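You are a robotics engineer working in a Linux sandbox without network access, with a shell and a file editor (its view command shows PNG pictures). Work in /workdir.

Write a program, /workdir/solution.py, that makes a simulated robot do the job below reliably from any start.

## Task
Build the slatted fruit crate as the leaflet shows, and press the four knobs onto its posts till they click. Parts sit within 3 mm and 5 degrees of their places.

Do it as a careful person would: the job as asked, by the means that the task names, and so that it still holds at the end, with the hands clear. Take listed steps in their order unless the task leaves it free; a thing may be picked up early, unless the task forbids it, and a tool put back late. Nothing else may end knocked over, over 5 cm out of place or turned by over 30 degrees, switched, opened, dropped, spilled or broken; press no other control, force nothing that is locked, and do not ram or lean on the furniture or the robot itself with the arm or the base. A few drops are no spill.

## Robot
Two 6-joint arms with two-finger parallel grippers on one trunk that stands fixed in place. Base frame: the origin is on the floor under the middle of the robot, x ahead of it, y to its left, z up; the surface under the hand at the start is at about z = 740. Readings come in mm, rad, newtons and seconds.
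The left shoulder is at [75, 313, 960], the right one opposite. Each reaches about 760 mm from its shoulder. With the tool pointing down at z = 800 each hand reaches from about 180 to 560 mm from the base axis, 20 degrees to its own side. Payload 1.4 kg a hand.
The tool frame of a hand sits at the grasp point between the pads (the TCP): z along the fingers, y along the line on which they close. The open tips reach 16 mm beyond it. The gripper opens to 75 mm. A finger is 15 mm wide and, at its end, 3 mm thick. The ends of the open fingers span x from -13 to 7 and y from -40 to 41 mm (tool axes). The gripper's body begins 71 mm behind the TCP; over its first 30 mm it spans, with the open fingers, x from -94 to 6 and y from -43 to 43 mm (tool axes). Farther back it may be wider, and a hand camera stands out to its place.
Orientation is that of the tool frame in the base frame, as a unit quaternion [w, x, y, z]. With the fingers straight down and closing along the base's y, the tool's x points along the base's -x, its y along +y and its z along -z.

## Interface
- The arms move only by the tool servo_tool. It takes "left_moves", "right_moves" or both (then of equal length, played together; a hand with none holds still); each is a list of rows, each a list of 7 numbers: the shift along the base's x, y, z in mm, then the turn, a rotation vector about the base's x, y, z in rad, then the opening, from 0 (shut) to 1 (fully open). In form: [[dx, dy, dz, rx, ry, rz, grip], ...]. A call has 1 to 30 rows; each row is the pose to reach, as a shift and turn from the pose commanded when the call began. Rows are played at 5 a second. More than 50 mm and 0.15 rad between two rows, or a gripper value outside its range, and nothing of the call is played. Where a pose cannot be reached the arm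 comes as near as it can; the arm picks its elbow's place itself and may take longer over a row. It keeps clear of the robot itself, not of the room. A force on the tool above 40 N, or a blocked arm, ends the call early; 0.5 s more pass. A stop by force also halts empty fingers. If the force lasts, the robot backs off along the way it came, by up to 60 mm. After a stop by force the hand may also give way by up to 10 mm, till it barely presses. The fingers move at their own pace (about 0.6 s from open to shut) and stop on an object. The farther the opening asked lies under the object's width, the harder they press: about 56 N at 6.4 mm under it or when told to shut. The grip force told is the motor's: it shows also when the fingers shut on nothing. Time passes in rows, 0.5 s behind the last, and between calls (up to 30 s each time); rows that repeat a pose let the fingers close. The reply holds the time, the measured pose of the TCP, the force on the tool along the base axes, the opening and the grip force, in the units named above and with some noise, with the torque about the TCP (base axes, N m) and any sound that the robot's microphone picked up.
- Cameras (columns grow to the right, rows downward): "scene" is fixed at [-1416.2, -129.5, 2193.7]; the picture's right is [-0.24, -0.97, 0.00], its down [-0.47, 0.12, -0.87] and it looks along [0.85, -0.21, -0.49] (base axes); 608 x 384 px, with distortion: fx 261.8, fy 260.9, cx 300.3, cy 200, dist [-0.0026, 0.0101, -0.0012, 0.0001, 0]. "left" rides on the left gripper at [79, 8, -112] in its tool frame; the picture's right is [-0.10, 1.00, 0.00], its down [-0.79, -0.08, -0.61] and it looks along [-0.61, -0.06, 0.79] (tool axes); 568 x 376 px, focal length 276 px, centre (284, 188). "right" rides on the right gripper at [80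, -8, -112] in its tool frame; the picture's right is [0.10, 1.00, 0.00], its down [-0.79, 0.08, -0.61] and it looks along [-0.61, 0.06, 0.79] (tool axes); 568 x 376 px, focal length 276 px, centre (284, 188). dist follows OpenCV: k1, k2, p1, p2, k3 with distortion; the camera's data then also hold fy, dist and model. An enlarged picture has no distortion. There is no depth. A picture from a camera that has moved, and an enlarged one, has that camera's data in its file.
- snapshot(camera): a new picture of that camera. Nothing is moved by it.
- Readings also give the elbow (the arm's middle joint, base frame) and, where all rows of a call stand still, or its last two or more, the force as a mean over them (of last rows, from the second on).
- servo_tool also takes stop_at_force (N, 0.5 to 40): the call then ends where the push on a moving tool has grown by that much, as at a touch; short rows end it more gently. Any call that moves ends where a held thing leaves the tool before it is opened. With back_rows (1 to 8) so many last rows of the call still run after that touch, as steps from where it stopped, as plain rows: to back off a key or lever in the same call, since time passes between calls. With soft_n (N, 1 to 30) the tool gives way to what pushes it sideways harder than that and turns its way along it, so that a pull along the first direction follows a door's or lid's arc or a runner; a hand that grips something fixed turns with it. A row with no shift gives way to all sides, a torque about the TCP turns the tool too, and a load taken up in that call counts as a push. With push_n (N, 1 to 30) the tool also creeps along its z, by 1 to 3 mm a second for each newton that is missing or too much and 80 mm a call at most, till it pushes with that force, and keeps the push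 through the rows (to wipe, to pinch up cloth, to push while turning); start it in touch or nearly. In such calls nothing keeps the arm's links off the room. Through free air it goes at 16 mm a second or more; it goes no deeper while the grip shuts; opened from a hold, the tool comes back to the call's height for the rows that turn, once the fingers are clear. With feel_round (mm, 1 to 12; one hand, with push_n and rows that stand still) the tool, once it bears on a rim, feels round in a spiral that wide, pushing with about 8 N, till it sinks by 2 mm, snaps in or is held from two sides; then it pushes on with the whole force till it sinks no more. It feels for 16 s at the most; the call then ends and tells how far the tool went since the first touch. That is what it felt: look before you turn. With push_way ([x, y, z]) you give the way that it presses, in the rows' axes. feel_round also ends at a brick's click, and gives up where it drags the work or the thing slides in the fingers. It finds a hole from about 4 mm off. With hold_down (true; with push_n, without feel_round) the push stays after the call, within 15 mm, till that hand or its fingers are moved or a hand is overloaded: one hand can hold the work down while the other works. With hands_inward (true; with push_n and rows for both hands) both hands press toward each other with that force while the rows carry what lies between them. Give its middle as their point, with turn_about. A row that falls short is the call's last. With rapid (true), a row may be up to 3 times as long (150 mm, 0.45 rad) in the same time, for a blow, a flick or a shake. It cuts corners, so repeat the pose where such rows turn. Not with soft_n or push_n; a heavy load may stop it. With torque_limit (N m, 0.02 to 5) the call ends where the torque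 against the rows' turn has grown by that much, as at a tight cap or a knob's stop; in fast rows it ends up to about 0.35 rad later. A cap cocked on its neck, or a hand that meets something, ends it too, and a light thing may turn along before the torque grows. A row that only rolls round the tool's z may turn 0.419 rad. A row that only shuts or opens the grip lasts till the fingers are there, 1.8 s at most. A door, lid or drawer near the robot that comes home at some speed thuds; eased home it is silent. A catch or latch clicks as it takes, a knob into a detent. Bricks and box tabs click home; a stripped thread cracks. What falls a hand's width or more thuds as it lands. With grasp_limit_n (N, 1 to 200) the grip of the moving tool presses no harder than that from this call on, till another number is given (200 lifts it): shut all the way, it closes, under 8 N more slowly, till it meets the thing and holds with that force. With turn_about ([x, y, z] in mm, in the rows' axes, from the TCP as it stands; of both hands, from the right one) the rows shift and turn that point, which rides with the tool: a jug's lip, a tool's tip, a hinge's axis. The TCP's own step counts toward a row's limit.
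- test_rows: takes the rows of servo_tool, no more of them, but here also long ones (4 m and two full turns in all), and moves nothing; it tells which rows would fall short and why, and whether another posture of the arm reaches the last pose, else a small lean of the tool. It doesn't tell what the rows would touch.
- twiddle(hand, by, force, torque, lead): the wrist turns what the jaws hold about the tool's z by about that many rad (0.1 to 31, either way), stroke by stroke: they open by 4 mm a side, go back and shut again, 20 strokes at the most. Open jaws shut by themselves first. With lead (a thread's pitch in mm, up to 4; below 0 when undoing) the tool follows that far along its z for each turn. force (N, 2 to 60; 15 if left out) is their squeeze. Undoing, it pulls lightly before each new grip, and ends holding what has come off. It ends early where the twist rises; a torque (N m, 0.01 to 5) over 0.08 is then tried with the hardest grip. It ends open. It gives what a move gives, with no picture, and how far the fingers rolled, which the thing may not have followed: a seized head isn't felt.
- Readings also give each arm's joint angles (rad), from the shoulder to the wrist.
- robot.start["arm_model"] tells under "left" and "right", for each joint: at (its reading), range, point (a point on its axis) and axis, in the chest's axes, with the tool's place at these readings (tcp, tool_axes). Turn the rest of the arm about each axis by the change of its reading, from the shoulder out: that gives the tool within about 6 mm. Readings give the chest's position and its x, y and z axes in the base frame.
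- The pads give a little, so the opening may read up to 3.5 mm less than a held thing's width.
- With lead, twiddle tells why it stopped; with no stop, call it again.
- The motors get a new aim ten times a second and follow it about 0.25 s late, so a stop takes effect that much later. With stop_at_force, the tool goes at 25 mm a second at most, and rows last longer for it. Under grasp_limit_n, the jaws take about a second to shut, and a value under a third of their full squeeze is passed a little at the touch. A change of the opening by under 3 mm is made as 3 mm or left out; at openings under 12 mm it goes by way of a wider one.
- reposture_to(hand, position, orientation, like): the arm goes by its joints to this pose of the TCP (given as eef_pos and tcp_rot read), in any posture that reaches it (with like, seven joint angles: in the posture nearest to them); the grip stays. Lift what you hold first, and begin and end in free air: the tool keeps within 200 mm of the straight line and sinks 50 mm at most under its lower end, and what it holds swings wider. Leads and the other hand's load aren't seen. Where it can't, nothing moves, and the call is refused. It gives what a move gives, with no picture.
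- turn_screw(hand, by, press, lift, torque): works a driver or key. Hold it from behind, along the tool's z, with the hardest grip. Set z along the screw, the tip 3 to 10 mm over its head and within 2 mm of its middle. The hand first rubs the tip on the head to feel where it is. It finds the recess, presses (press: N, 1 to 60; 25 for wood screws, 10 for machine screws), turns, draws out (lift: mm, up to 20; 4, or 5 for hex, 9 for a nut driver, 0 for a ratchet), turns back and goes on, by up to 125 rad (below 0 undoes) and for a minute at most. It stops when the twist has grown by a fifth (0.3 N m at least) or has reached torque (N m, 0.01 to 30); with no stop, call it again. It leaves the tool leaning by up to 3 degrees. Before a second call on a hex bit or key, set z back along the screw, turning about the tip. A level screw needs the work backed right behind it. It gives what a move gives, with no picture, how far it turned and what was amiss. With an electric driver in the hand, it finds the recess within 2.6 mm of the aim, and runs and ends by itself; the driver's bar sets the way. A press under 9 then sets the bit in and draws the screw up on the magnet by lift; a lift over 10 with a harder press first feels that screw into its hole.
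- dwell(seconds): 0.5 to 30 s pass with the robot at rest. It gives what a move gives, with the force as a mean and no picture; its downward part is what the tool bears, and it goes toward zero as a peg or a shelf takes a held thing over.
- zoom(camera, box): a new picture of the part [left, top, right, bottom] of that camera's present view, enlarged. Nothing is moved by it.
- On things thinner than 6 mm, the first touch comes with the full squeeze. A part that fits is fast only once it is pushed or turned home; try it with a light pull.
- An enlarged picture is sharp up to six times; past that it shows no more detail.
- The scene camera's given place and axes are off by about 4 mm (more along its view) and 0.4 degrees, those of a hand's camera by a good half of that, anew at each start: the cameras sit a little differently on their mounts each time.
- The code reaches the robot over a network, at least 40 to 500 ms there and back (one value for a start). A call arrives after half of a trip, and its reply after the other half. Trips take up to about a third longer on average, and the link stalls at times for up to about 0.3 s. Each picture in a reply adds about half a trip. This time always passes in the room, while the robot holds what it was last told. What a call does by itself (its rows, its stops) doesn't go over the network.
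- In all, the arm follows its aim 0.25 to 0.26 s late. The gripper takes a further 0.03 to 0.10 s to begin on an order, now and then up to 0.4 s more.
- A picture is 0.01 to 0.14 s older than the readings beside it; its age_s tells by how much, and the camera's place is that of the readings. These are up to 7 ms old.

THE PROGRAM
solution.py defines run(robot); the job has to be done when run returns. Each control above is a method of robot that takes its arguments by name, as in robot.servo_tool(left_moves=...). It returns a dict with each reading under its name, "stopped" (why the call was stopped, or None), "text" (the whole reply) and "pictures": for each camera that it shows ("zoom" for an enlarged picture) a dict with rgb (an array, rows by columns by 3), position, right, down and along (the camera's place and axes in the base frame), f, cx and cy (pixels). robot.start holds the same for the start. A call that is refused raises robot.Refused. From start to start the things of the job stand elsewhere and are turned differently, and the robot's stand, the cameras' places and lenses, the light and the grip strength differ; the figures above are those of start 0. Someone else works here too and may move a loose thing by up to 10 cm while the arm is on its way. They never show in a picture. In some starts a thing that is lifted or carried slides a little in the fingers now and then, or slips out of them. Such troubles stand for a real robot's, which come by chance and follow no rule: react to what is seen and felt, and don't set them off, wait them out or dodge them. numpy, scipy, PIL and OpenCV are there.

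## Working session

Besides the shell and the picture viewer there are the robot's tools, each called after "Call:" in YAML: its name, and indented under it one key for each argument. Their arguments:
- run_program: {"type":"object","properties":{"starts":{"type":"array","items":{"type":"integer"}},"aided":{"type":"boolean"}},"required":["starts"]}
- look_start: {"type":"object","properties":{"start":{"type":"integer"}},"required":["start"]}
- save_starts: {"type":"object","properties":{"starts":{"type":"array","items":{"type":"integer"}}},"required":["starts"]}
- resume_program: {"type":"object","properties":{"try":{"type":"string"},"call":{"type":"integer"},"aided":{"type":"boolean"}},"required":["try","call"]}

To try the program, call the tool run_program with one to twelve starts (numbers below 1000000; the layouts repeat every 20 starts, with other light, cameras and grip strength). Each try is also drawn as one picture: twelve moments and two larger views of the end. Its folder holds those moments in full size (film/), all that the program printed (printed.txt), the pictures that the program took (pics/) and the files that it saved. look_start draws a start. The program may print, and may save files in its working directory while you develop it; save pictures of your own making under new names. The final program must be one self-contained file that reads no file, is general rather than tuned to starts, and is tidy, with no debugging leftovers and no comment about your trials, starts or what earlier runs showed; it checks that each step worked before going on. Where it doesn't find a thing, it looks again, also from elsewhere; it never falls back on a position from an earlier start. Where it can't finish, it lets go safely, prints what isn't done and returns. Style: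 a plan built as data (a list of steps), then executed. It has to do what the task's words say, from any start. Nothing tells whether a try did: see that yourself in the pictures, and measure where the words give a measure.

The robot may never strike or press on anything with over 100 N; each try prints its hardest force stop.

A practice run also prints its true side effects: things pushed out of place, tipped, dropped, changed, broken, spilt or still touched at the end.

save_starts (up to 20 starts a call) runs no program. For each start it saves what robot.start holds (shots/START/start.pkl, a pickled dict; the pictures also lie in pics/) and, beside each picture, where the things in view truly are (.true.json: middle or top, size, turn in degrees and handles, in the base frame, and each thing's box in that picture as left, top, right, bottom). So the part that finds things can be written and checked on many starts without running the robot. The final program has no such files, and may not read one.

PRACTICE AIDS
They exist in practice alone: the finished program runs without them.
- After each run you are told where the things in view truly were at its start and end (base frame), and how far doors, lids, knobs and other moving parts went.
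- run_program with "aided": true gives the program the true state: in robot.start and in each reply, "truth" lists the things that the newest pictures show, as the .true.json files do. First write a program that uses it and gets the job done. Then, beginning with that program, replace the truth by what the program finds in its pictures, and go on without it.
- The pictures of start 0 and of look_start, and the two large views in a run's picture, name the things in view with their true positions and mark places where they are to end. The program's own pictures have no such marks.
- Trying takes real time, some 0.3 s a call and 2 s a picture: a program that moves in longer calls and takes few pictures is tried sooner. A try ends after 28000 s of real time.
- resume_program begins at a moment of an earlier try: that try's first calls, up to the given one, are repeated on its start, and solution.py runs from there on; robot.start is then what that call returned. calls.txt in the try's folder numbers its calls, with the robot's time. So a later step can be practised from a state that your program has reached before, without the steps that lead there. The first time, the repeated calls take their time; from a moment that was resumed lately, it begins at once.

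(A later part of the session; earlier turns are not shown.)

```bash
cd /workdir && ls -la . src dev && wc -l src/* && cat src/a_geometry.py src/b_picture.py
```

```text
.:
total 76
drwxr-xr-x  8 agent agent  4096 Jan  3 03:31 .
drwxr-xr-x 22 root  root   4096 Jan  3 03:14 ..
drwxr-xr-x  2 agent agent  4096 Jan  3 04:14 dev
drwxr-xr-x  2 agent agent  4096 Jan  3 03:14 pics
drwxr-xr-x 23 agent agent  4096 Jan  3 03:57 runs
drwxr-xr-x 22 agent agent  4096 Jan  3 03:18 shots
-rw-r--r--  1 agent agent 44263 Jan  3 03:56 solution.py
drwxr-xr-x  2 agent agent  4096 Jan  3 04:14 src
drwxr-xr-x  3 agent agent  4096 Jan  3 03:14 start0

dev:
total 3576
drwxr-xr-x 2 agent agent    4096 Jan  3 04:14 .
drwxr-xr-x 8 agent agent    4096 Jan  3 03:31 ..
-rw-r--r-- 1 agent agent    1556 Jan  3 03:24 base0.py
-rw-r--r-- 1 agent agent    4107 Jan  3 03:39 calib.py
-rw-r--r-- 1 agent agent   55598 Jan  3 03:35 cams1.pkl
-rw-r--r-- 1 agent agent   55598 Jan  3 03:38 cams4.pkl
-rw-r--r-- 1 agent agent   55598 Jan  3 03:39 cams6.pkl
-rw-r--r-- 1 agent agent    1576 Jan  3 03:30 colours.py
-rw-r--r-- 1 agent agent    1505 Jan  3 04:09 det1.py
-rw-r--r-- 1 agent agent    3244 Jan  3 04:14 dry.py
-rw-r--r-- 1 agent agent    1110 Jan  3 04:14 edges.json
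-rw-r--r-- 1 agent agent    1072 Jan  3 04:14 edges.py
-rw-r--r-- 1 agent agent    1406 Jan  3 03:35 fit1.py
-rw-r--r-- 1 agent agent     419 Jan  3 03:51 k2.py
-rw-r--r-- 1 agent agent    2027 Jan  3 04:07 k3.py
-rw-r--r-- 1 agent agent    2157 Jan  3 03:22 kin.py
-rw-r--r-- 1 agent agent  169586 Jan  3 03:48 layouts.png
-rw-r--r-- 1 agent agent    1432 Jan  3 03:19 layouts.py
-rw-r--r-- 1 agent agent    1171 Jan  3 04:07 lib.py
-rw-r--r-- 1 agent agent     870 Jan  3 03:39 motion1.py
-rw-r--r-- 1 agent agent     191 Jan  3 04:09 note.py
-rw-r--r-- 1 agent agent    1211 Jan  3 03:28 ov0.py
-rw-r--r-- 1 agent agent     779 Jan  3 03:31 ov1.py
-rw-r--r-- 1 agent agent    4599 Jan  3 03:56 probe1.py
-rw-r--r-- 1 agent agent    1348 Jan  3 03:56 recorder.py
-rw-r--r-- 1 agent agent    1771 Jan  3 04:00 replay.py
-rw-r--r-- 1 agent agent 3205593 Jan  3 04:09 t.png
-rw-r--r-- 1 agent agent     711 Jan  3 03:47 table_extent.py
-rw-r--r-- 1 agent agent     608 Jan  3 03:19 tile.py
-rw-r--r-- 1 agent agent     675 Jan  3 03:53 tips.py

src:
total 112
drwxr-xr-x 2 agent agent  4096 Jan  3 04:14 .
drwxr-xr-x 8 agent agent  4096 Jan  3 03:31 ..
-rw-r--r-- 1 agent agent  9519 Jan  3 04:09 a_geometry.py
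-rw-r--r-- 1 agent agent  5163 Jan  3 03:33 b_picture.py
-rw-r--r-- 1 agent agent  6201 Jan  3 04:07 c_arm.py
-rw-r--r-- 1 agent agent 17826 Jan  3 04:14 d_world.py
-rw-r--r-- 1 agent agent 10313 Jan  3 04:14 e_search.py
-rw-r--r-- 1 agent agent  8094 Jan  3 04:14 f_rig.py
-rw-r--r-- 1 agent agent 13077 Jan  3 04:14 g_planner.py
-rw-r--r-- 1 agent agent 16191 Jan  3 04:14 h_builder.py
-rw-r--r-- 1 agent agent   269 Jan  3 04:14 z_run.py
  236 src/a_geometry.py
   90 src/b_picture.py
  114 src/c_arm.py
  335 src/d_world.py
  184 src/e_search.py
  168 src/f_rig.py
  227 src/g_planner.py
  326 src/h_builder.py
    9 src/z_run.py
 1689 total
"""Builds the slatted fruit crate and presses the four knobs onto its posts.

The arms' readings are too coarse to thread a slat onto two posts, so every
step is guided by the hand cameras: a 3D model of all parts is fitted to the
edges in each picture, and one Kalman filter keeps the parts' poses together
with the arms' errors. The job is a list of steps (PLAN) that Builder executes.
Lengths are in mm and angles in rad; poses are 4 x 4 matrices.
"""
import functools
import itertools
from collections import namedtuple

import cv2
import numpy as np

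HANDS = ("left", "right")
TABLE_Z = 740.0
SLAT_WIDTH, SLAT_HEIGHT = 24.0, 18.0
HOLE_RADIUS, HOLE_INSET = 6.0, 15.0
SLAT_LENGTH = {"short": 190.0, "long": 260.0}
POST_X, POST_Y = 115.0, 80.0
POST_RADIUS, POST_TOP = 5.0, 139.0
RUNNER_HEIGHT = 15.0
KNOB_RADIUS, KNOB_HEIGHT = 12.0, 24.0
BACKGROUND, WOOD, BROWN, RED, GREEN, BLACK = range(6)
UP = np.array([0.0, 0.0, 1.0])


# ---------------------------------------------------------------- geometry

def rot(vector):
    return cv2.Rodrigues(np.asarray(vector, float))[0]


def rotvec(matrix):
    return cv2.Rodrigues(np.ascontiguousarray(matrix[:3, :3]))[0].ravel()


def frame(position=(0, 0, 0), rotation=np.eye(3)):
    pose = np.eye(4)
    pose[:3, :3], pose[:3, 3] = rotation, position
    return pose


def flat(x, y, z, yaw):
    """A level pose, or many of them."""
    x, y, z, yaw = np.broadcast_arrays(x, y, z, yaw)
    cos, sin, zero = np.cos(yaw), np.sin(yaw), np.zeros(yaw.shape)
    rows = [cos, -sin, zero, x, sin, cos, zero, y, zero, zero, zero + 1, z, zero, zero, zero, zero + 1]
    return np.stack(rows, axis=-1).reshape(*yaw.shape, 4, 4)


def grid(*axes):
    return np.stack(np.meshgrid(*axes, indexing="ij"), axis=-1).reshape(-1, len(axes)).astype(float)


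def inv(pose):
    return frame(-pose[:3, :3].T @ pose[:3, 3], pose[:3, :3].T)


def apply(pose, points):
    """Points taken through a pose, or through each of many poses."""
    shift = pose[:3, 3] if pose.ndim == 2 else pose[..., None, :3, 3]
    return np.asarray(points, float) @ np.swapaxes(pose[..., :3, :3], -1, -2) + shift


def yaw_of(pose):
    return np.arctan2(pose[..., 1, 0], pose[..., 0, 0])


def wrap(angle, period=2 * np.pi):
    return (angle + period / 2) % period - period / 2


def norm(vectors):
    return np.linalg.norm(vectors, axis=-1)


def unit(vectors):
    return vectors / (norm(vectors)[..., None] + 1e-12)


def difference(goal, pose):
    """The shift and the turn, in base axes, that take pose to goal."""
    return np.r_[goal[:3, 3] - pose[:3, 3], rotvec(goal[:3, :3] @ pose[:3, :3].T)]


def displaced(pose, step):
    return frame(pose[:3, 3] + step[:3], rot(step[3:]) @ pose[:3, :3])


def raised(pose, height):
    return frame(UP * height) @ pose


def line(start, goal, step, turn=0.11):
    """Poses along the straight way to goal, at most step and turn apart."""
    way = difference(goal, start)
    count = int(max(norm(way[:3]) / step, norm(way[3:]) / turn)) + 1
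    return [displaced(start, way * k / count) for k in range(1, count + 1)]


def twists(axes, centre):
    """Twists (6 x 6) of shifts along three axes and of turns about them at centre."""
    return np.block([[axes, np.cross(centre, axes.T).T], [np.zeros((3, 3)), axes]])


def tool_down(heading, tilt=0.0):
    """Fingers down, camera looking toward heading, tips swung that way by tilt."""
    return rot(UP * heading) @ rot((0, -tilt, 0)) @ np.diag([-1.0, 1.0, -1.0])


class Solid:
    """A convex solid through stacked polygons, with sample points on its edges."""

    def __init__(self, rings, colour, spacing=3.0):
        rings = np.asarray(rings, float)
        self.colour = colour
        self.corners = rings.reshape(-1, 3)
        self.centre = self.corners.mean(0)
        self.radius = norm(self.corners - self.centre).max()
        bands, n = len(rings) - 1, rings.shape[1]
        ahead = np.roll(rings, -1, axis=1)
        sides = unit(np.cross(ahead[:-1] - rings[:-1], rings[1:] - rings[:-1]))
        self.normals = np.vstack([sides.reshape(-1, 3), -UP, UP])
        self.offsets = (self.normals @ self.corners.T).max(1)
        edges = []
        for k, i in itertools.product(range(bands + 1), range(n)):
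            below = (k - 1) * n + i if k else bands * n
            above = k * n + i if k < bands else bands * n + 1
            edges.append((rings[k, i], ahead[k, i], below, above))
            if k < bands:
                edges.append((rings[k, i], rings[k + 1, i], k * n + (i - 1) % n, k * n + i))
        points, steps, faces = [], [], []
        for a, b, *pair in edges:
            count = max(1, round(norm(b - a) / spacing))
            points += [a + (b - a) * (j + 0.5) / count for j in range(count)]
            steps += [(b - a) / count] * count
            faces += [pair] * count
        self.points, self.steps, self.faces = np.array(points), np.array(steps), np.array(faces)
        self.sharp = (self.normals[self.faces[:, 0]] * self.normals[self.faces[:, 1]]).sum(1) < 0.3

    def hit(self, origin, rays):
        """How far each unit ray goes before it enters the solid (inf if it misses), and by which face."""
        distance, face = np.full(len(rays), np.inf), np.zeros(len(rays), int)
        to_centre = self.centre - origin
        near = np.flatnonzero(to_centre @ to_centre - (rays @ to_centre) ** 2 < self.radius ** 2)
        slope = rays[near] @ self.normals.T
        t = (self.offsets - self.normals @ origin) / np.where(np.abs(slope) < 1e-9, 1e-9, slope)
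        entries = np.where(slope < 0, t, -np.inf)
        enter, leave = entries.max(1), np.where(slope < 0, np.inf, t).min(1)
        distance[near] = np.where((enter < leave) & (enter > 0), enter, np.inf)
        face[near] = entries.argmax(1)
        return distance, face

    def clearance(self, points):
        """A lower bound of the points' distances from the solid; negative inside."""
        return (points @ self.normals.T - self.offsets).max(-1)


def rectangle(x0, x1, y0, y1, z):
    return [(x0, y0, z), (x1, y0, z), (x1, y1, z), (x0, y1, z)]


def circle(x, y, z, radius, n=20):
    angles = np.arange(n) * 2 * np.pi / n
    return np.c_[x + radius * np.cos(angles), y + radius * np.sin(angles), np.full(n, z)]


def box(x, y, length, width, z0, z1, colour):
    outline = (x - length / 2, x + length / 2, y - width / 2, y + width / 2)
    return Solid([rectangle(*outline, z0), rectangle(*outline, z1)], colour)


def turned(x, y, profile, colour):
    return Solid([circle(x, y, z, radius) for z, radius in profile], colour)


POSTS = [(i * POST_X, j * POST_Y) for i, j in ((1, 1), (1, -1), (-1, -1), (-1, 1))]


def crate_solids():
    """The crate floor; its origin lies on the table and its x runs along the runners."""
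    runners = [box(0, j * POST_Y, 260, 24, 0, RUNNER_HEIGHT, WOOD) for j in (-1, 1)]
    boards = [box(i * 50.0, 0, 39.6, 183.6, RUNNER_HEIGHT, RUNNER_HEIGHT + 6, WOOD) for i in (-1.5, -0.5, 0.5, 1.5)]
    gaps = [box(0, 0, 150, 182, RUNNER_HEIGHT, RUNNER_HEIGHT + 5.5, BLACK)]
    profile = [(RUNNER_HEIGHT, POST_RADIUS), (POST_TOP - 6, POST_RADIUS), (POST_TOP, 3.0)]
    return runners + boards + gaps + [turned(x, y, profile, BROWN) for x, y in POSTS]


def knob_solids():
    half = KNOB_HEIGHT / 2
    return [turned(0, 0, [(-half, KNOB_RADIUS), (half - 3, KNOB_RADIUS), (half, KNOB_RADIUS - 3)], BROWN)]


@functools.lru_cache(None)
def gripper_solids(opening):
    """Rail and fingers in the tool frame."""
    solids = [box(-43.5, 0, 101, 88, -101, -64, BLACK)]
    sections = [(-66, -94, 29.0), (-48, -62, 23.0), (-18, -26, 9.0), (16, -5, 3.0)]
    for side, pair in itertools.product((-1, 1), zip(sections, sections[1:])):
        rings = [rectangle(back, 7, *sorted((side * opening / 2, side * (opening / 2 + thick))), z)
                 for z, back, thick in pair]
        solids.append(Solid(rings, BLACK, spacing=8.0))
    return solids


WRIST = turned(-44, 0, [(-250, 45.0), (-101, 34.0)], BLACK)
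CAMERA = [box(79, 0, 44, 50, -136, -94, BLACK), box(20, 0, 100, 30, -134, -114, BLACK)]


class Part:
    """A part. Its pose (None while unknown) is relative to its parent: the table (None), an arm or the crate."""

    def __init__(self, kind, colour):
        self.kind, self.colour = kind, colour
        self.parent = self.pose = self.last_pose = self.slot = None
        self.rims = np.zeros((0, 2, 3))
        if kind == "crate":
            self.solids, self.size = crate_solids(), np.array([260.0, 184.0, POST_TOP])
        elif kind == "knob":
            self.solids, self.size = knob_solids(), np.full(3, KNOB_HEIGHT)
        else:
            self.size = np.array([SLAT_LENGTH[kind], SLAT_WIDTH, SLAT_HEIGHT])
            self.solids = [box(0, 0, *self.size[:2], -SLAT_HEIGHT / 2, SLAT_HEIGHT / 2, colour)]
            self.holes = np.array([(i * (self.size[0] / 2 - HOLE_INSET), 0, 0) for i in (-1, 1)])
            rims = [circle(x, 0, z * SLAT_HEIGHT / 2, HOLE_RADIUS, 16)[::z]
                    for x in self.holes[:, 0] for z in (-1, 1)]
            self.rims = np.vstack([np.stack([r, (np.roll(r, -1, 0) - np.roll(r, 1, 0)) / 2], 1) for r in rims])
        points = np.vstack([p for solid in self.solids for p in (solid.corners, solid.points)])
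        self.cloud = points[np.unique(points // 4, axis=0, return_index=True)[1]]

    def __repr__(self):
        name = {WOOD: "plain ", RED: "red ", GREEN: "green "}.get(self.colour)
        return f"{self.kind} {name}slat" if self.kind in SLAT_LENGTH else self.kind


# ---------------------------------------------------------------- pictures

# log(R/G), log(B/G) and log brightness of each colour's lit face, relative to the table
SHADES = np.array([(0, 0, -0.2), (0.25, -0.44, 0.15), (0.42, -0.40, -0.4),
                   (1.15, -0.18, -0.45), (-0.75, -0.53, -0.7), (0, 0, -1.2)])


def lookup(image, pixels):
    """Bilinear samples of an image at pixels (rows x columns x 2)."""
    return cv2.remap(image, (pixels - 0.5).astype(np.float32), None, cv2.INTER_LINEAR,
                     borderMode=cv2.BORDER_REPLICATE)


class Picture:
    """A hand camera's picture, with its colours measured against the grey of the table."""

    def __init__(self, data, grey=None):
        self.f, self.centre = data["f"], np.array([data["cx"], data["cy"]])
        self.read_pose = frame(data["position"], rot(rotvec(np.array([data[k] for k in ("right", "down", "along")]).T)))
        rgb = data["rgb"]
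        if data.get("dist") is not None:
            lens = np.array([[self.f, 0, data["cx"]], [0, data.get("fy", self.f), data["cy"]], [0, 0, 1]])
            ideal = np.array([[self.f, 0, data["cx"]], [0, self.f, data["cy"]], [0, 0, 1]])
            rgb = cv2.undistort(rgb, lens, np.array(data["dist"], float), None, ideal)
        self.size = np.array(rgb.shape[1::-1])
        self.rgb = cv2.GaussianBlur(rgb.astype(np.float32), (0, 0), 0.6)
        logs = np.log(self.rgb + 8)
        shades = np.dstack([logs[..., 0] - logs[..., 1], logs[..., 2] - logs[..., 1], logs.mean(2)])
        if grey is None:
            table = (norm(shades[..., :2]) < 0.22) & (shades[..., 2] > 4.3) & (shades[..., 2] < 5.15)
            grey = np.median(shades[table], axis=0) if table.sum() > 500 else np.array([0, 0, 4.8])
        self.grey = grey
        self.shades = (shades - grey).astype(np.float32)
        red, blue, _ = cv2.split(cv2.GaussianBlur(self.shades, (0, 0), 0.7))
        is_red = np.clip((red - 0.55) / 0.25, 0, 1)
        is_green = np.clip((-red - blue - 0.35) / 0.4, 0, 1) * (red < -0.1) * (blue < -0.05)
        is_wood = np.clip((-blue - 0.16) / 0.14, 0, 1) * (red > 0.03) * (1 - is_red)
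        none = np.zeros_like(red)
        self.maps = np.stack([none, is_wood, is_wood, is_red, is_green, none])

    def project(self, points):
        """Pixels of points given in the camera's frame."""
        return self.f * points[..., :2] / np.maximum(points[..., 2:], 1.0) + self.centre

    def rays(self, pixels):
        slopes = (np.asarray(pixels, float) - self.centre) / self.f
        return unit(np.concatenate([slopes, np.ones_like(slopes[..., :1])], axis=-1))

    def contains(self, pixels, margin=0):
        return ((pixels >= margin) & (pixels < self.size - margin)).all(-1)

    def cover(self, solids, pose, margin):
        """Mask of solids whose frame has the given pose in the camera's frame, grown by margin pixels."""
        mask = np.zeros(self.size[::-1], np.uint8)
        for solid in solids:
            points = apply(pose, np.vstack([solid.corners, solid.points]))
            points = points[points[:, 2] > 15]
            if len(points) > 2:
                outline = cv2.convexHull(np.clip(self.project(points), -9000, 9000).astype(np.int32))
                cv2.fillConvexPoly(mask, outline, 1)
        size = 2 * int(margin) + 1
        return cv2.dilate(mask, cv2.getStructuringElement(cv2.MORPH_ELLIPSE, (size, size))).astype(bool)

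    def find_edges(self, edges, pixels, reach):
        """For each model edge point, the offset along its normal to the real edge, and how well that matches."""
        span = int(np.ceil(reach.max())) + 4
        offsets = np.arange(-span, span + 0.1, 0.5)
        line = pixels[:, None] + offsets[:, None] * edges.normal[:, None]
        along = (edges.normal[:, ::-1] * (1, -1))[:, None]
        shades, rgb = (sum(lookup(image, line + k * along) for k in (-1, 0, 1)) / 3
                       for image in (self.shades, self.rgb))
        inner, outer, offsets = shades[:, :-8], shades[:, 8:], offsets[4:-4]
        expected = edges.outside - edges.inside
        weighted = expected * edges.trust
        contrast = ((outer - inner) * weighted[:, None]).sum(2) / (expected * weighted).sum(1)[:, None]
        slack = 0.12 + 0.3 * norm(edges.inside[:, :2])
        misfit = norm(inner[..., :2] - edges.inside[:, None, :2]) / slack[:, None]
        quality = np.tanh(1.3 * contrast) * np.exp(-0.5 * misfit ** 2)
        nearness = np.exp(-0.8 * (offsets / reach[:, None]) ** 2) * (np.abs(offsets) <= reach[:, None])
        best, rows = (quality * nearness).argmax(1), np.arange(len(pixels))

        direction = unit(rgb[rows, best + 8] - rgb[rows, best])
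        slope = ((rgb[:, 2:] - rgb[:, :-2]) * direction[:, None]).sum(2)
        window = best[:, None] + np.arange(7)
        peak = np.clip(window[rows, slope[rows[:, None], window].argmax(1)], 1, slope.shape[1] - 2)
        before, top, after = (slope[rows, peak + k] for k in (-1, 0, 1))
        fine = np.clip((after - before) / np.maximum(2 * (2 * top - before - after), 1e-3), -1, 1)
        return -span + 0.5 * (peak + 1 + fine), np.clip(quality[rows, best], 0, 1) * (top > 1.5)
```

```bash
cd /workdir && cat src/c_arm.py src/d_world.py
```

```text
# ---------------------------------------------------------------- arms

JOINTS = [0, 1, 3, 4, 5, 6]
# An arm's unknown errors: where it stands, its joints' zeros, their sag and
# their present play, and how its camera sits on the gripper.
STAND, ZERO, SAG, PLAY, MOUNT = slice(0, 3), slice(3, 9), slice(9, 15), slice(15, 21), slice(21, 27)
ARM_SIGMA = np.r_[1.0, 1.0, 3.0, [0.012] * 3, [0.035] * 3, [0.004] * 6, [0.004] * 3, [0.012] * 3,
                  [2.5] * 3, [0.004] * 3]


def cross_matrices(axes):
    return np.cross(np.eye(3), axes[:, None, :])


class Arm:
    """One arm: its kinematics, its last readings and the estimate of its errors."""

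    def __init__(self, hand, start):
        self.hand, self.side = hand, 1 if hand == "left" else -1
        model = start["arm_model"][hand]
        chest = frame(start["chest position"], np.array(start["chest axes"]).T)
        self.home, self.limits = np.array(model["at"])[JOINTS], np.array(model["range"])[JOINTS]
        self.points = apply(chest, np.array(model["point"])[JOINTS])
        self.axes = unit(np.array(model["axis"])[JOINTS] @ chest[:3, :3].T)
        self.crosses = cross_matrices(self.axes)
        self.home_pose = frame(start[hand + "_eef_pos"],
                               rot(rotvec(chest[:3, :3] @ np.array(model["tool_axes"]).T)))
        tool, points, _ = self.chain(np.array([0, 0, 1, 1, 1, 0]) * np.pi / 2)
        self.shoulder = points[0]
        self.offset, upper, fore, link = np.diff(points[:5], axis=0)
        self.upper, self.fore, self.link = norm(upper), norm(fore), -link[2]
        self.straight_elbow = np.arctan2(fore[2], fore[0])
        self.wrist = apply(inv(tool), (*points[5, :2], points[4, 2]))
        self.mount = inv(self.home_pose) @ Picture(start["pictures"][hand]).read_pose
        self.errors, self.slot = np.zeros(len(ARM_SIGMA)), None
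        self.grip, self.load = 1.0, None
        self.read(start)

    def read(self, reply):
        w, *vector = unit(np.array(reply[self.hand + "_tcp_rot"], float))
        turn = unit(np.array(vector)) * 2 * np.arctan2(norm(vector), w)
        self.read_pose = frame(reply[self.hand + "_eef_pos"], rot(turn))
        self.angles = np.array(reply[self.hand + "_joint angles"])[JOINTS]
        self.opening = round(reply[self.hand + "_opening"])
        self.force = np.array(reply[self.hand + "_wrist_force"])

    def chain(self, angles):
        """The tool's pose and the joints' points and axes at these angles."""
        turn = (angles - self.home)[:, None, None]
        turns = np.eye(3) + np.sin(turn) * self.crosses + (1 - np.cos(turn)) * self.crosses @ self.crosses
        rotation, shift = np.eye(3), np.zeros(3)
        points, axes = np.empty((6, 3)), np.empty((6, 3))
        for i in range(6):
            points[i], axes[i] = rotation @ self.points[i] + shift, rotation @ self.axes[i]
            rotation = rotation @ turns[i]
            shift = points[i] - rotation @ self.points[i]
        return frame(shift, rotation) @ self.home_pose, points, axes

    def solve(self, poses):
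        """Joint angles for tool poses, and how far (rad) they stay from their limits and from a straight elbow."""
        x, y, z, position = np.moveaxis(poses[..., :3, :], -1, 0)
        wrist = position + poses[..., :3, :3] @ self.wrist - self.shoulder
        outward = unit(wrist * (1, 1, 0))
        pitch = np.arctan2((z * outward).sum(-1), z[..., 2]) % (2 * np.pi)
        out = norm(wrist[..., :2]) - self.offset[0] - self.link * np.sin(pitch)
        up = wrist[..., 2] - self.offset[2] - self.link * np.cos(pitch)
        cosine = (out ** 2 + up ** 2 - self.upper ** 2 - self.fore ** 2) / (2 * self.upper * self.fore)
        bend = np.arccos(np.clip(cosine, -1, 1))
        lean = np.arctan2(out, up) - np.arctan2(self.fore * np.sin(bend), self.upper + self.fore * np.cos(bend))
        elbow = bend + self.straight_elbow
        back = outward * np.cos(pitch)[..., None] - UP * np.sin(pitch)[..., None]
        angles = np.stack([-self.side * np.arctan2(wrist[..., 1], wrist[..., 0]), lean, elbow, pitch - lean - elbow,
                           np.pi / 2 + self.side * np.arcsin(np.clip(np.cross(outward, z)[..., 2], -1, 1)),
                           self.side * np.arctan2((back * y).sum(-1), (back * x).sum(-1))], axis=-1)
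        room = np.minimum(angles - self.limits[:, 0], self.limits[:, 1] - angles).min(-1)
        return angles, np.minimum(room, bend / 3 - np.maximum(cosine - 1, 0))

    def moments(self, angles):
        """Each joint's load by gravity, in arbitrary units near 1."""
        pose, points, axes = self.chain(angles)
        masses = [(2, points[2], 1.0), (3, points[3], 0.8), (6, apply(pose, (-44, 0, -100)), 1.0)]
        return sum(weight * (np.cross(place - points, -UP) * axes).sum(1) * (np.arange(6) < last)
                   for last, place, weight in masses) / np.array([1, 800, 400, 150, 100, 100])

    def joint_errors(self, angles):
        return self.errors[ZERO] + self.errors[SAG] * self.moments(angles) + self.errors[PLAY]

    def correction(self, angles):
        """Takes a pose that is read at these angles to where it truly is."""
        true = self.chain(angles + self.joint_errors(angles))[0]
        return frame(self.errors[STAND]) @ true @ inv(self.chain(angles)[0])

    def tool(self):
        return self.correction(self.angles) @ self.read_pose

    def as_read(self, pose):
        """What the readings will say when the tool truly is at pose."""
        angles = self.solve(frame(-self.errors[STAND]) @ pose)[0]
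        return inv(self.correction(angles - self.joint_errors(angles))) @ pose

    def camera_in_tool(self):
        return displaced(self.mount, self.errors[MOUNT])

    def camera(self):
        return self.tool() @ self.camera_in_tool()

    def jacobian(self, of_camera):
        """Twists of the tool, or of its camera, per unit of each error."""
        _, points, axes = self.chain(self.angles)
        joints = np.vstack([np.cross(points, axes).T, axes.T])
        mount = twists(self.tool()[:3, :3], self.camera()[:3, 3]) * of_camera
        return np.hstack([np.eye(6, 3), joints, joints * self.moments(self.angles), joints, mount])


# ---------------------------------------------------------------- the model of the table

FAR = 30.0
Edges = namedtuple("Edges", "owner point normal inside outside trust colour outline weight")
Support = namedtuple("Support", "length share")
UNSEEN = Support(0, 0)


def resting(shift, turn):
    """Uncertainty of a part that lies flat."""
    return np.array([shift, shift, 0.05, 2e-4, 2e-4, turn])


def in_hand(shift, turn):
    """Uncertainty of a part between the pads, which leave it free only in their plane."""
    return np.array([shift, 0.05 * shift, shift, 0.08 * turn, turn, 0.08 * turn])


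class World:
    """Kalman filter over the arms' errors and the parts' poses, fed by edges in pictures."""

    def __init__(self, arms, stock):
        self.arms, self.stock = arms, stock
        sigma = []
        for thing in arms + stock:
            own = ARM_SIGMA if thing in arms else np.ones(6)
            thing.slot = len(sigma) + np.arange(len(own))
            sigma.extend(own)
        self.cov = np.diag(np.square(sigma))

    @property
    def parts(self):
        """The parts whose place is known."""
        return [p for p in self.stock if p.pose is not None and (p.parent not in self.stock or p.parent.pose is not None)]

    def put(self, part, parent, pose, sigma):
        part.parent, part.pose = parent, pose
        self.cov[part.slot], self.cov[:, part.slot] = 0, 0
        self.loosen(part, sigma)

    def put_as_seen(self, part, pose, arm, sigma):
        """Puts a part on the table where a camera has seen it, so that it shares that camera's error."""
        self.put(part, None, pose, sigma)
        twist, eye = self.jacobian(arm, of_camera=True), arm.camera()[:3, 3]
        ends = []
        for point in apply(pose, [(-50, 0, 0), (50, 0, 0)]):
            motion = twist[:3] + np.cross(twist[3:].T, point).T
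            ends.append(motion - np.outer((point - eye) / (point - eye)[2], motion[2]))
        mix = np.eye(len(self.cov))
        mix[part.slot[:2]] += (ends[0] + ends[1])[:2] / 2
        mix[part.slot[5]] += np.cross(UP, pose[:3, 0]) @ (ends[1] - ends[0]) / 100
        self.cov = mix @ self.cov @ mix.T

    def forget(self, part):
        part.last_pose, part.parent, part.pose = self.pose(part), None, None

    def on(self, parent):
        return [part for part in self.parts if part.parent is parent]

    def loosen(self, part, sigma):
        self.cov[part.slot, part.slot] += np.square(sigma)

    def arm_moved(self, arm, travel):
        """A joint that has turned sits anew in its play."""
        kept = np.exp(-np.abs(travel) / 0.05 - norm(travel) / 0.5)
        index = arm.slot[PLAY]
        arm.errors[PLAY] *= kept
        self.cov[index] *= kept[:, None]
        self.cov[:, index] *= kept
        self.cov[index, index] += ARM_SIGMA[PLAY] ** 2 * (1.01 - kept ** 2)

    def parent_pose(self, part):
        if part.parent is None:
            return np.eye(4)
        return part.parent.tool() if part.parent in self.arms else self.pose(part.parent)

    def pose(self, part):
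        return self.parent_pose(part) @ part.pose

    def jacobian(self, thing, of_camera=False):
        """Twists of a part, a tool or a camera per unit of each unknown."""
        result = np.zeros((6, len(self.cov)))
        if thing in self.arms:
            result[:, thing.slot] = thing.jacobian(of_camera)
        elif thing is not None:
            result = self.jacobian(thing.parent)
            result[:, thing.slot] = twists(self.parent_pose(thing)[:3, :3], self.pose(thing)[:3, 3])
        return result

    def doubt(self, a, b, point):
        """Covariance of where a point of a lies relative to b."""
        twist = self.jacobian(a) - self.jacobian(b)
        motion = twist[:3] + np.cross(twist[3:].T, point).T
        return motion @ self.cov @ motion.T

    def shift(self, step):
        for arm in self.arms:
            arm.errors = arm.errors + step[arm.slot]
        for part in self.parts:
            part.pose = displaced(part.pose, step[part.slot])

    def save(self):
        return self.cov.copy(), [arm.errors.copy() for arm in self.arms], [(p, p.pose) for p in self.stock]

    def restore(self, saved):
        cov, errors, poses = saved
        self.cov = cov.copy()
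        for arm, values in zip(self.arms, errors):
            arm.errors = values.copy()
        for part, pose in poses:
            part.pose = pose

    def clearances(self, tools, opening, load=None, ignore=(), fingers=True):
        """For each tool pose, the distance of the hand and its load (a part and its pose) from all else."""
        gripper = gripper_solids(opening)
        bodies = [(solid, np.eye(4)) for solid in gripper[:None if fingers else 1] + CAMERA + [WRIST]]
        if load:
            bodies += [(solid, load[1]) for solid in load[0].solids]
        corners = np.vstack([apply(pose, solid.corners) for solid, pose in bodies])
        others = [(p, self.pose(p)) for p in self.parts if p not in ignore and p.parent not in self.arms]
        cloud = np.vstack([apply(pose, p.cloud) for p, pose in others] + [np.zeros((0, 3))])
        obstacles = [(solid, inv(pose), apply(pose, solid.centre)) for p, pose in others for solid in p.solids]
        result = []
        for tool in tools:
            tips = apply(tool, corners)
            nearest = min(FAR, tips[:, 2].min() - TABLE_Z)
            around = cloud[((cloud > tips.min(0) - FAR) & (cloud < tips.max(0) + FAR)).all(1)]
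            for solid, pose in bodies if len(around) else ():
                nearest = min(nearest, solid.clearance(apply(inv(tool @ pose), around)).min())
            low = tips[tips[:, 2] < TABLE_Z + POST_TOP + FAR]
            for solid, into, centre in obstacles if len(low) else ():
                if norm(centre - tool[:3, 3]) < solid.radius + 220:
                    nearest = min(nearest, solid.clearance(apply(into, low)).min())
            result.append(nearest)
        return np.array(result)

    # -- what a camera should see

    def cast(self, camera, rays):
        """For rays in the camera's frame: distance, part number, colour and shade of what they meet."""
        distance, owner = np.full(len(rays), np.inf), np.full(len(rays), -1)
        colour, shade = np.zeros(len(rays), int), np.tile(SHADES[BACKGROUND], (len(rays), 1))
        for number, part in enumerate(self.parts):
            pose = self.pose(part)
            view = inv(pose) @ camera
            local = rays @ view[:3, :3].T
            for solid in part.solids:
                reach, face = solid.hit(view[:3, 3], local)
                nearer = reach < distance
                distance[nearer], owner[nearer], colour[nearer] = reach[nearer], number, solid.colour
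                dimming = 0.5 * (1 - solid.normals[face[nearer]] @ pose[2, :3])
                shade[nearer] = SHADES[solid.colour] - dimming[:, None] * UP
        return distance, owner, colour, shade

    def blind(self, arm, picture):
        """Masks of what the grippers hide: of all parts, and of the part in the hand."""
        scale = picture.f / 276
        tool, own = inv(arm.camera_in_tool()), gripper_solids(arm.opening)
        hidden = picture.cover(own, tool, 8 * scale)
        other = self.arms[1 - self.arms.index(arm)]
        hidden |= picture.cover(gripper_solids(other.opening) + [WRIST], inv(arm.camera()) @ other.tool(), 14 * scale)
        return hidden, picture.cover(own[:1], tool, 2 * scale)

    def explained(self, camera, picture):
        """Mask of the parts whose place is known."""
        mask = np.zeros(picture.size[::-1], bool)
        for part in self.parts:
            mask |= picture.cover(part.solids, inv(camera) @ self.pose(part), 2)
        return mask

    def edges(self, arm, picture, blind):
        """The model's edge points that this picture should show."""
        camera = arm.camera()
        found = []
        for number, part in enumerate(self.parts):
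            view = inv(camera) @ self.pose(part)
            eye = inv(view)[:3, 3]
            groups = []
            for solid in (s for s in part.solids if s.colour != BLACK):
                facing = (solid.normals @ eye > solid.offsets)[solid.faces]
                show = (facing[:, 0] != facing[:, 1]) | (facing.all(1) & solid.sharp)
                groups.append((solid.points[show], solid.steps[show], solid.centre, solid.colour))
            if len(part.rims) and not isinstance(part.parent, Part):
                rims = part.rims[(eye[2] - part.rims[:, 0, 2]) * np.sign(part.rims[:, 0, 2]) > 0.25 * norm(eye)]
                groups.append((rims[:, 0], rims[:, 1], None, part.colour))
            for points, steps, centre, colour in groups:
                at = apply(view, points)
                pixels = picture.project(at)
                step = picture.project(apply(view, points + steps)) - pixels
                normal = unit(step[:, ::-1] * (1, -1))
                if centre is None:
                    toward = picture.project(apply(view, points * UP + part.holes[(points[:, 0] > 0) * 1])) - pixels
                else:
                    toward = pixels - picture.project(apply(view, points + 0.02 * (centre - points)))
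                normal *= np.where((normal * toward).sum(1) < 0, -1, 1)[:, None]
                stride = np.maximum(1, (3.5 // np.maximum(norm(step), 0.3)).astype(int))
                keep = (at[:, 2] > 30) & picture.contains(pixels, 4) & (np.arange(len(points)) % stride == 0)
                keep[keep] = ~blind[part.parent is arm][tuple(pixels[keep].astype(int).T[::-1])]
                same = np.ones(keep.sum(), int)
                found.append((number * same, points[keep], at[keep], normal[keep], colour * same,
                              (norm(step) * stride)[keep], same * (centre is None)))
        owner, point, at, normal, colour, length, is_rim = (np.concatenate(c) for c in zip(*found))
        pixels, n = picture.project(at), len(owner)
        probes = np.vstack([pixels - 1.5 * normal, pixels + 1.5 * normal])
        distance, met, met_colour, shade = self.cast(camera, picture.rays(probes))
        behind = distance[n:] > norm(at) - 0.04 * norm(at)
        keep = (met[:n] == owner) & (met_colour[:n] == colour) & (np.abs(distance[:n] - norm(at)) < 0.05 * norm(at))
        inside, outside, beyond = shade[:n], shade[n:], met_colour[n:]
        outside[is_rim > 0] -= (0, 0, 0.8)
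        alike = (beyond == colour) & (norm(outside - inside) < 0.1) & (distance[n:] > norm(at) + 5)
        outside[alike] -= (0, 0, 0.3)
        trust = np.where((beyond == BACKGROUND)[:, None], (1, 1, 0.0), (1, 1, 0.4))
        if arm.load is not None:
            fingers = picture.cover(gripper_solids(arm.opening)[1:], inv(arm.camera_in_tool()), 2)
            by_finger = fingers[tuple(probes[n:].astype(int).T[::-1])]
            outside[by_finger], trust[by_finger], alike[by_finger] = SHADES[BLACK], (1, 1, 0.1), False
            keep &= ~by_finger | (arm.load.kind != "knob")
        keep &= behind & (((outside - inside) ** 2 * trust).sum(1) > 0.02)
        outline = np.maximum(beyond, WOOD + (beyond > 0) * 1) != np.maximum(colour, BROWN)
        weight = np.minimum(length / 10, 1.0) * np.where(alike, 0.4, 1.0)
        return Edges(*(c[keep] for c in (owner, point, normal, inside, outside, trust, colour, outline, weight)))

    def linearise(self, arm, picture, edges):
        """The edge points' pixels and depths, and how the pixels move per unit of each unknown."""
        camera, own = arm.camera(), self.jacobian(arm, of_camera=True)
        at, motion = np.zeros((len(edges.owner), 3)), np.zeros((len(edges.owner), 3, len(self.cov)))
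        for number in np.unique(edges.owner):
            part, rows = self.parts[number], edges.owner == number
            points = apply(self.pose(part), edges.point[rows])
            twist = self.jacobian(part) - own
            at[rows] = apply(inv(camera), points)
            motion[rows] = camera[:3, :3].T @ (twist[:3] - cross_matrices(points) @ twist[3:])
        slopes = at[:, :2, None] / at[:, 2:, None]
        return picture.project(at), at[:, 2], (motion[:, :2] - slopes * motion[:, 2:]) * picture.f / at[:, 2:, None]

    # -- fitting

    def _search(self, arm, picture, blind):
        """A random search over the uncertain unknowns, which brings the outlines near the real ones."""
        edges = self.edges(arm, picture, blind)
        edges = Edges(*(c[edges.outline][::1 + edges.outline.sum() // 400] for c in edges))
        if len(edges.owner) < 20:
            return np.zeros(len(self.cov))
        pixels, _, motion = self.linearise(arm, picture, edges)
        root = np.linalg.cholesky(self.cov)
        modes, sizes, mixes = np.linalg.svd(motion.reshape(-1, len(root)) @ root, full_matrices=False)
        count = min(8, (sizes / np.sqrt(len(pixels)) > 1.0).sum())
        if count == 0:
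            return np.zeros(len(self.cov))
        modes = (modes[:, :count] * sizes[:count]).T
        random, seen = np.random.default_rng(0), (~blind[0]).astype(np.float32)
        best = np.zeros(count)
        trials = random.normal(size=(3000, count)) * 1.3
        for blur in (4.0, 4.0, 2.5, 2.5, 1.5):
            maps = [cv2.GaussianBlur(m * seen, (0, 0), blur) for m in picture.maps]
            maps = np.stack(maps) / (cv2.GaussianBlur(seen, (0, 0), blur) + 0.02)
            trials[0] = best
            moved = pixels + (trials @ modes).reshape(len(trials), -1, 2)
            score = -1.0 * (trials ** 2).sum(1)
            for sign in (1, -1):
                probes = np.clip(moved - sign * blur * edges.normal, 0, picture.size - 1).astype(int)
                score += sign * maps[edges.colour, probes[..., 1], probes[..., 0]].sum(1)
            elite = trials[np.argsort(-score)[:30]]
            best = elite[0]
            steps = np.minimum(0.6, 0.6 * blur * np.sqrt(len(pixels)) / sizes[:count])
            trials = elite[random.integers(30, size=1000)] + random.normal(size=(1000, count)) * steps
        return root @ mixes[:count].T @ best

    def fit(self, arm, picture):
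        """Fits the model to a picture. Gives each part's visible edge length and the share of it that was found."""
        if not self.parts:
            return {}
        blind = self.blind(arm, picture)
        prior, scale = np.linalg.inv(self.cov), picture.f / 276
        moved = self._search(arm, picture, blind)
        self.shift(moved)
        cov = self.cov
        for limit in (8.0, 5.0, 3.0, 2.0):
            edges = self.edges(arm, picture, blind)
            if len(edges.owner) < 10:
                self.shift(-moved)
                return {}
            pixels, depth, motion = self.linearise(arm, picture, edges)
            rows = (motion * edges.normal[:, :, None]).sum(1)
            spread = np.sqrt((rows @ self.cov * rows).sum(1))
            reach = np.clip(1.5 + 2.5 * spread, 2.0, limit * np.sqrt(scale))
            offset, quality = picture.find_edges(edges, pixels, reach)
            noise = np.hypot(0.35, 0.15 * picture.f / depth)
            step = np.zeros(len(cov))
            for width in (1.0, 0.6, 0.4, 0.3):
                inlier = 1 / (1 + ((offset - rows @ step) / np.maximum(1.6 * noise, width * reach)) ** 2) ** 2
                weight = edges.weight * inlier * np.clip(2.5 * quality - 0.5, 0, 1) / noise ** 2
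                information = prior + rows.T * weight @ rows
                step = np.linalg.solve(information, rows.T @ (weight * offset) - prior @ moved)
            self.shift(step)
            moved = moved + step
        cov = np.linalg.inv(information)
        self.cov = (cov + cov.T) / 2
        good = (quality > 0.3) & (np.abs(offset - rows @ step) < 2.5 * noise + 0.3)
        length = edges.weight * 10 * depth / picture.f * np.where(edges.outline, 1.0, 0.4)
        self.trace = edges, pixels + (rows @ step)[:, None] * edges.normal, offset - rows @ step, quality, good  # DEV
        support = {}
        for number in np.unique(edges.owner):
            part, own = self.parts[number], edges.owner == number
            ends = own & (np.abs(edges.point[:, 0]) > part.size[0] / 2 - 28)
            zones = [own, ends] if part.kind in SLAT_LENGTH and length[ends].sum() > 60 else [own]
            support[part] = Support(length[own].sum(), min(np.average(good[z], weights=length[z]) for z in zones))
        return support

    def fit_fingertips(self, arm, pictures):
        """Finds how the camera sits on the gripper from where the open fingertips are in its pictures."""
        light = np.minimum(np.max([p.shades[..., 2] + 2 * norm(p.shades[..., :2]) for p in pictures], axis=0), 0.1)
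        tips = grid([7.0], [-39.4, 39.4], [11.0])

        def expected(errors):
            return pictures[0].project(apply(inv(displaced(arm.mount, errors)), tips))

        found = []
        for corner in expected(np.zeros(6)).astype(int) - (22, 20):
            window = light[corner[1]:corner[1] + 48, corner[0]:corner[0] + 44]
            labels = cv2.connectedComponents((window < np.percentile(window[-12:], 20) / 2).astype(np.uint8))[1]
            finger = np.bincount(labels[-1], labels[-1] > 0).argmax()
            found.append(np.argwhere(labels == finger)[:60].mean(0)[::-1] + 0.5 + corner)
        now = expected(arm.errors[MOUNT])
        rows = np.zeros((4, len(self.cov)))
        for index, step in zip(arm.slot[MOUNT], 1e-4 * np.eye(6)):
            rows[:, index] = (expected(arm.errors[MOUNT] + step) - now).ravel() / 1e-4
        miss, spread = (found - now).ravel(), rows @ self.cov @ rows.T + 0.8 ** 2 * np.eye(4)
        if miss @ np.linalg.solve(spread, miss) > 25:
            return False
        gain = self.cov @ rows.T @ np.linalg.inv(spread)
        self.shift(gain @ miss)
        self.cov -= gain @ spread @ gain.T
        return True
```

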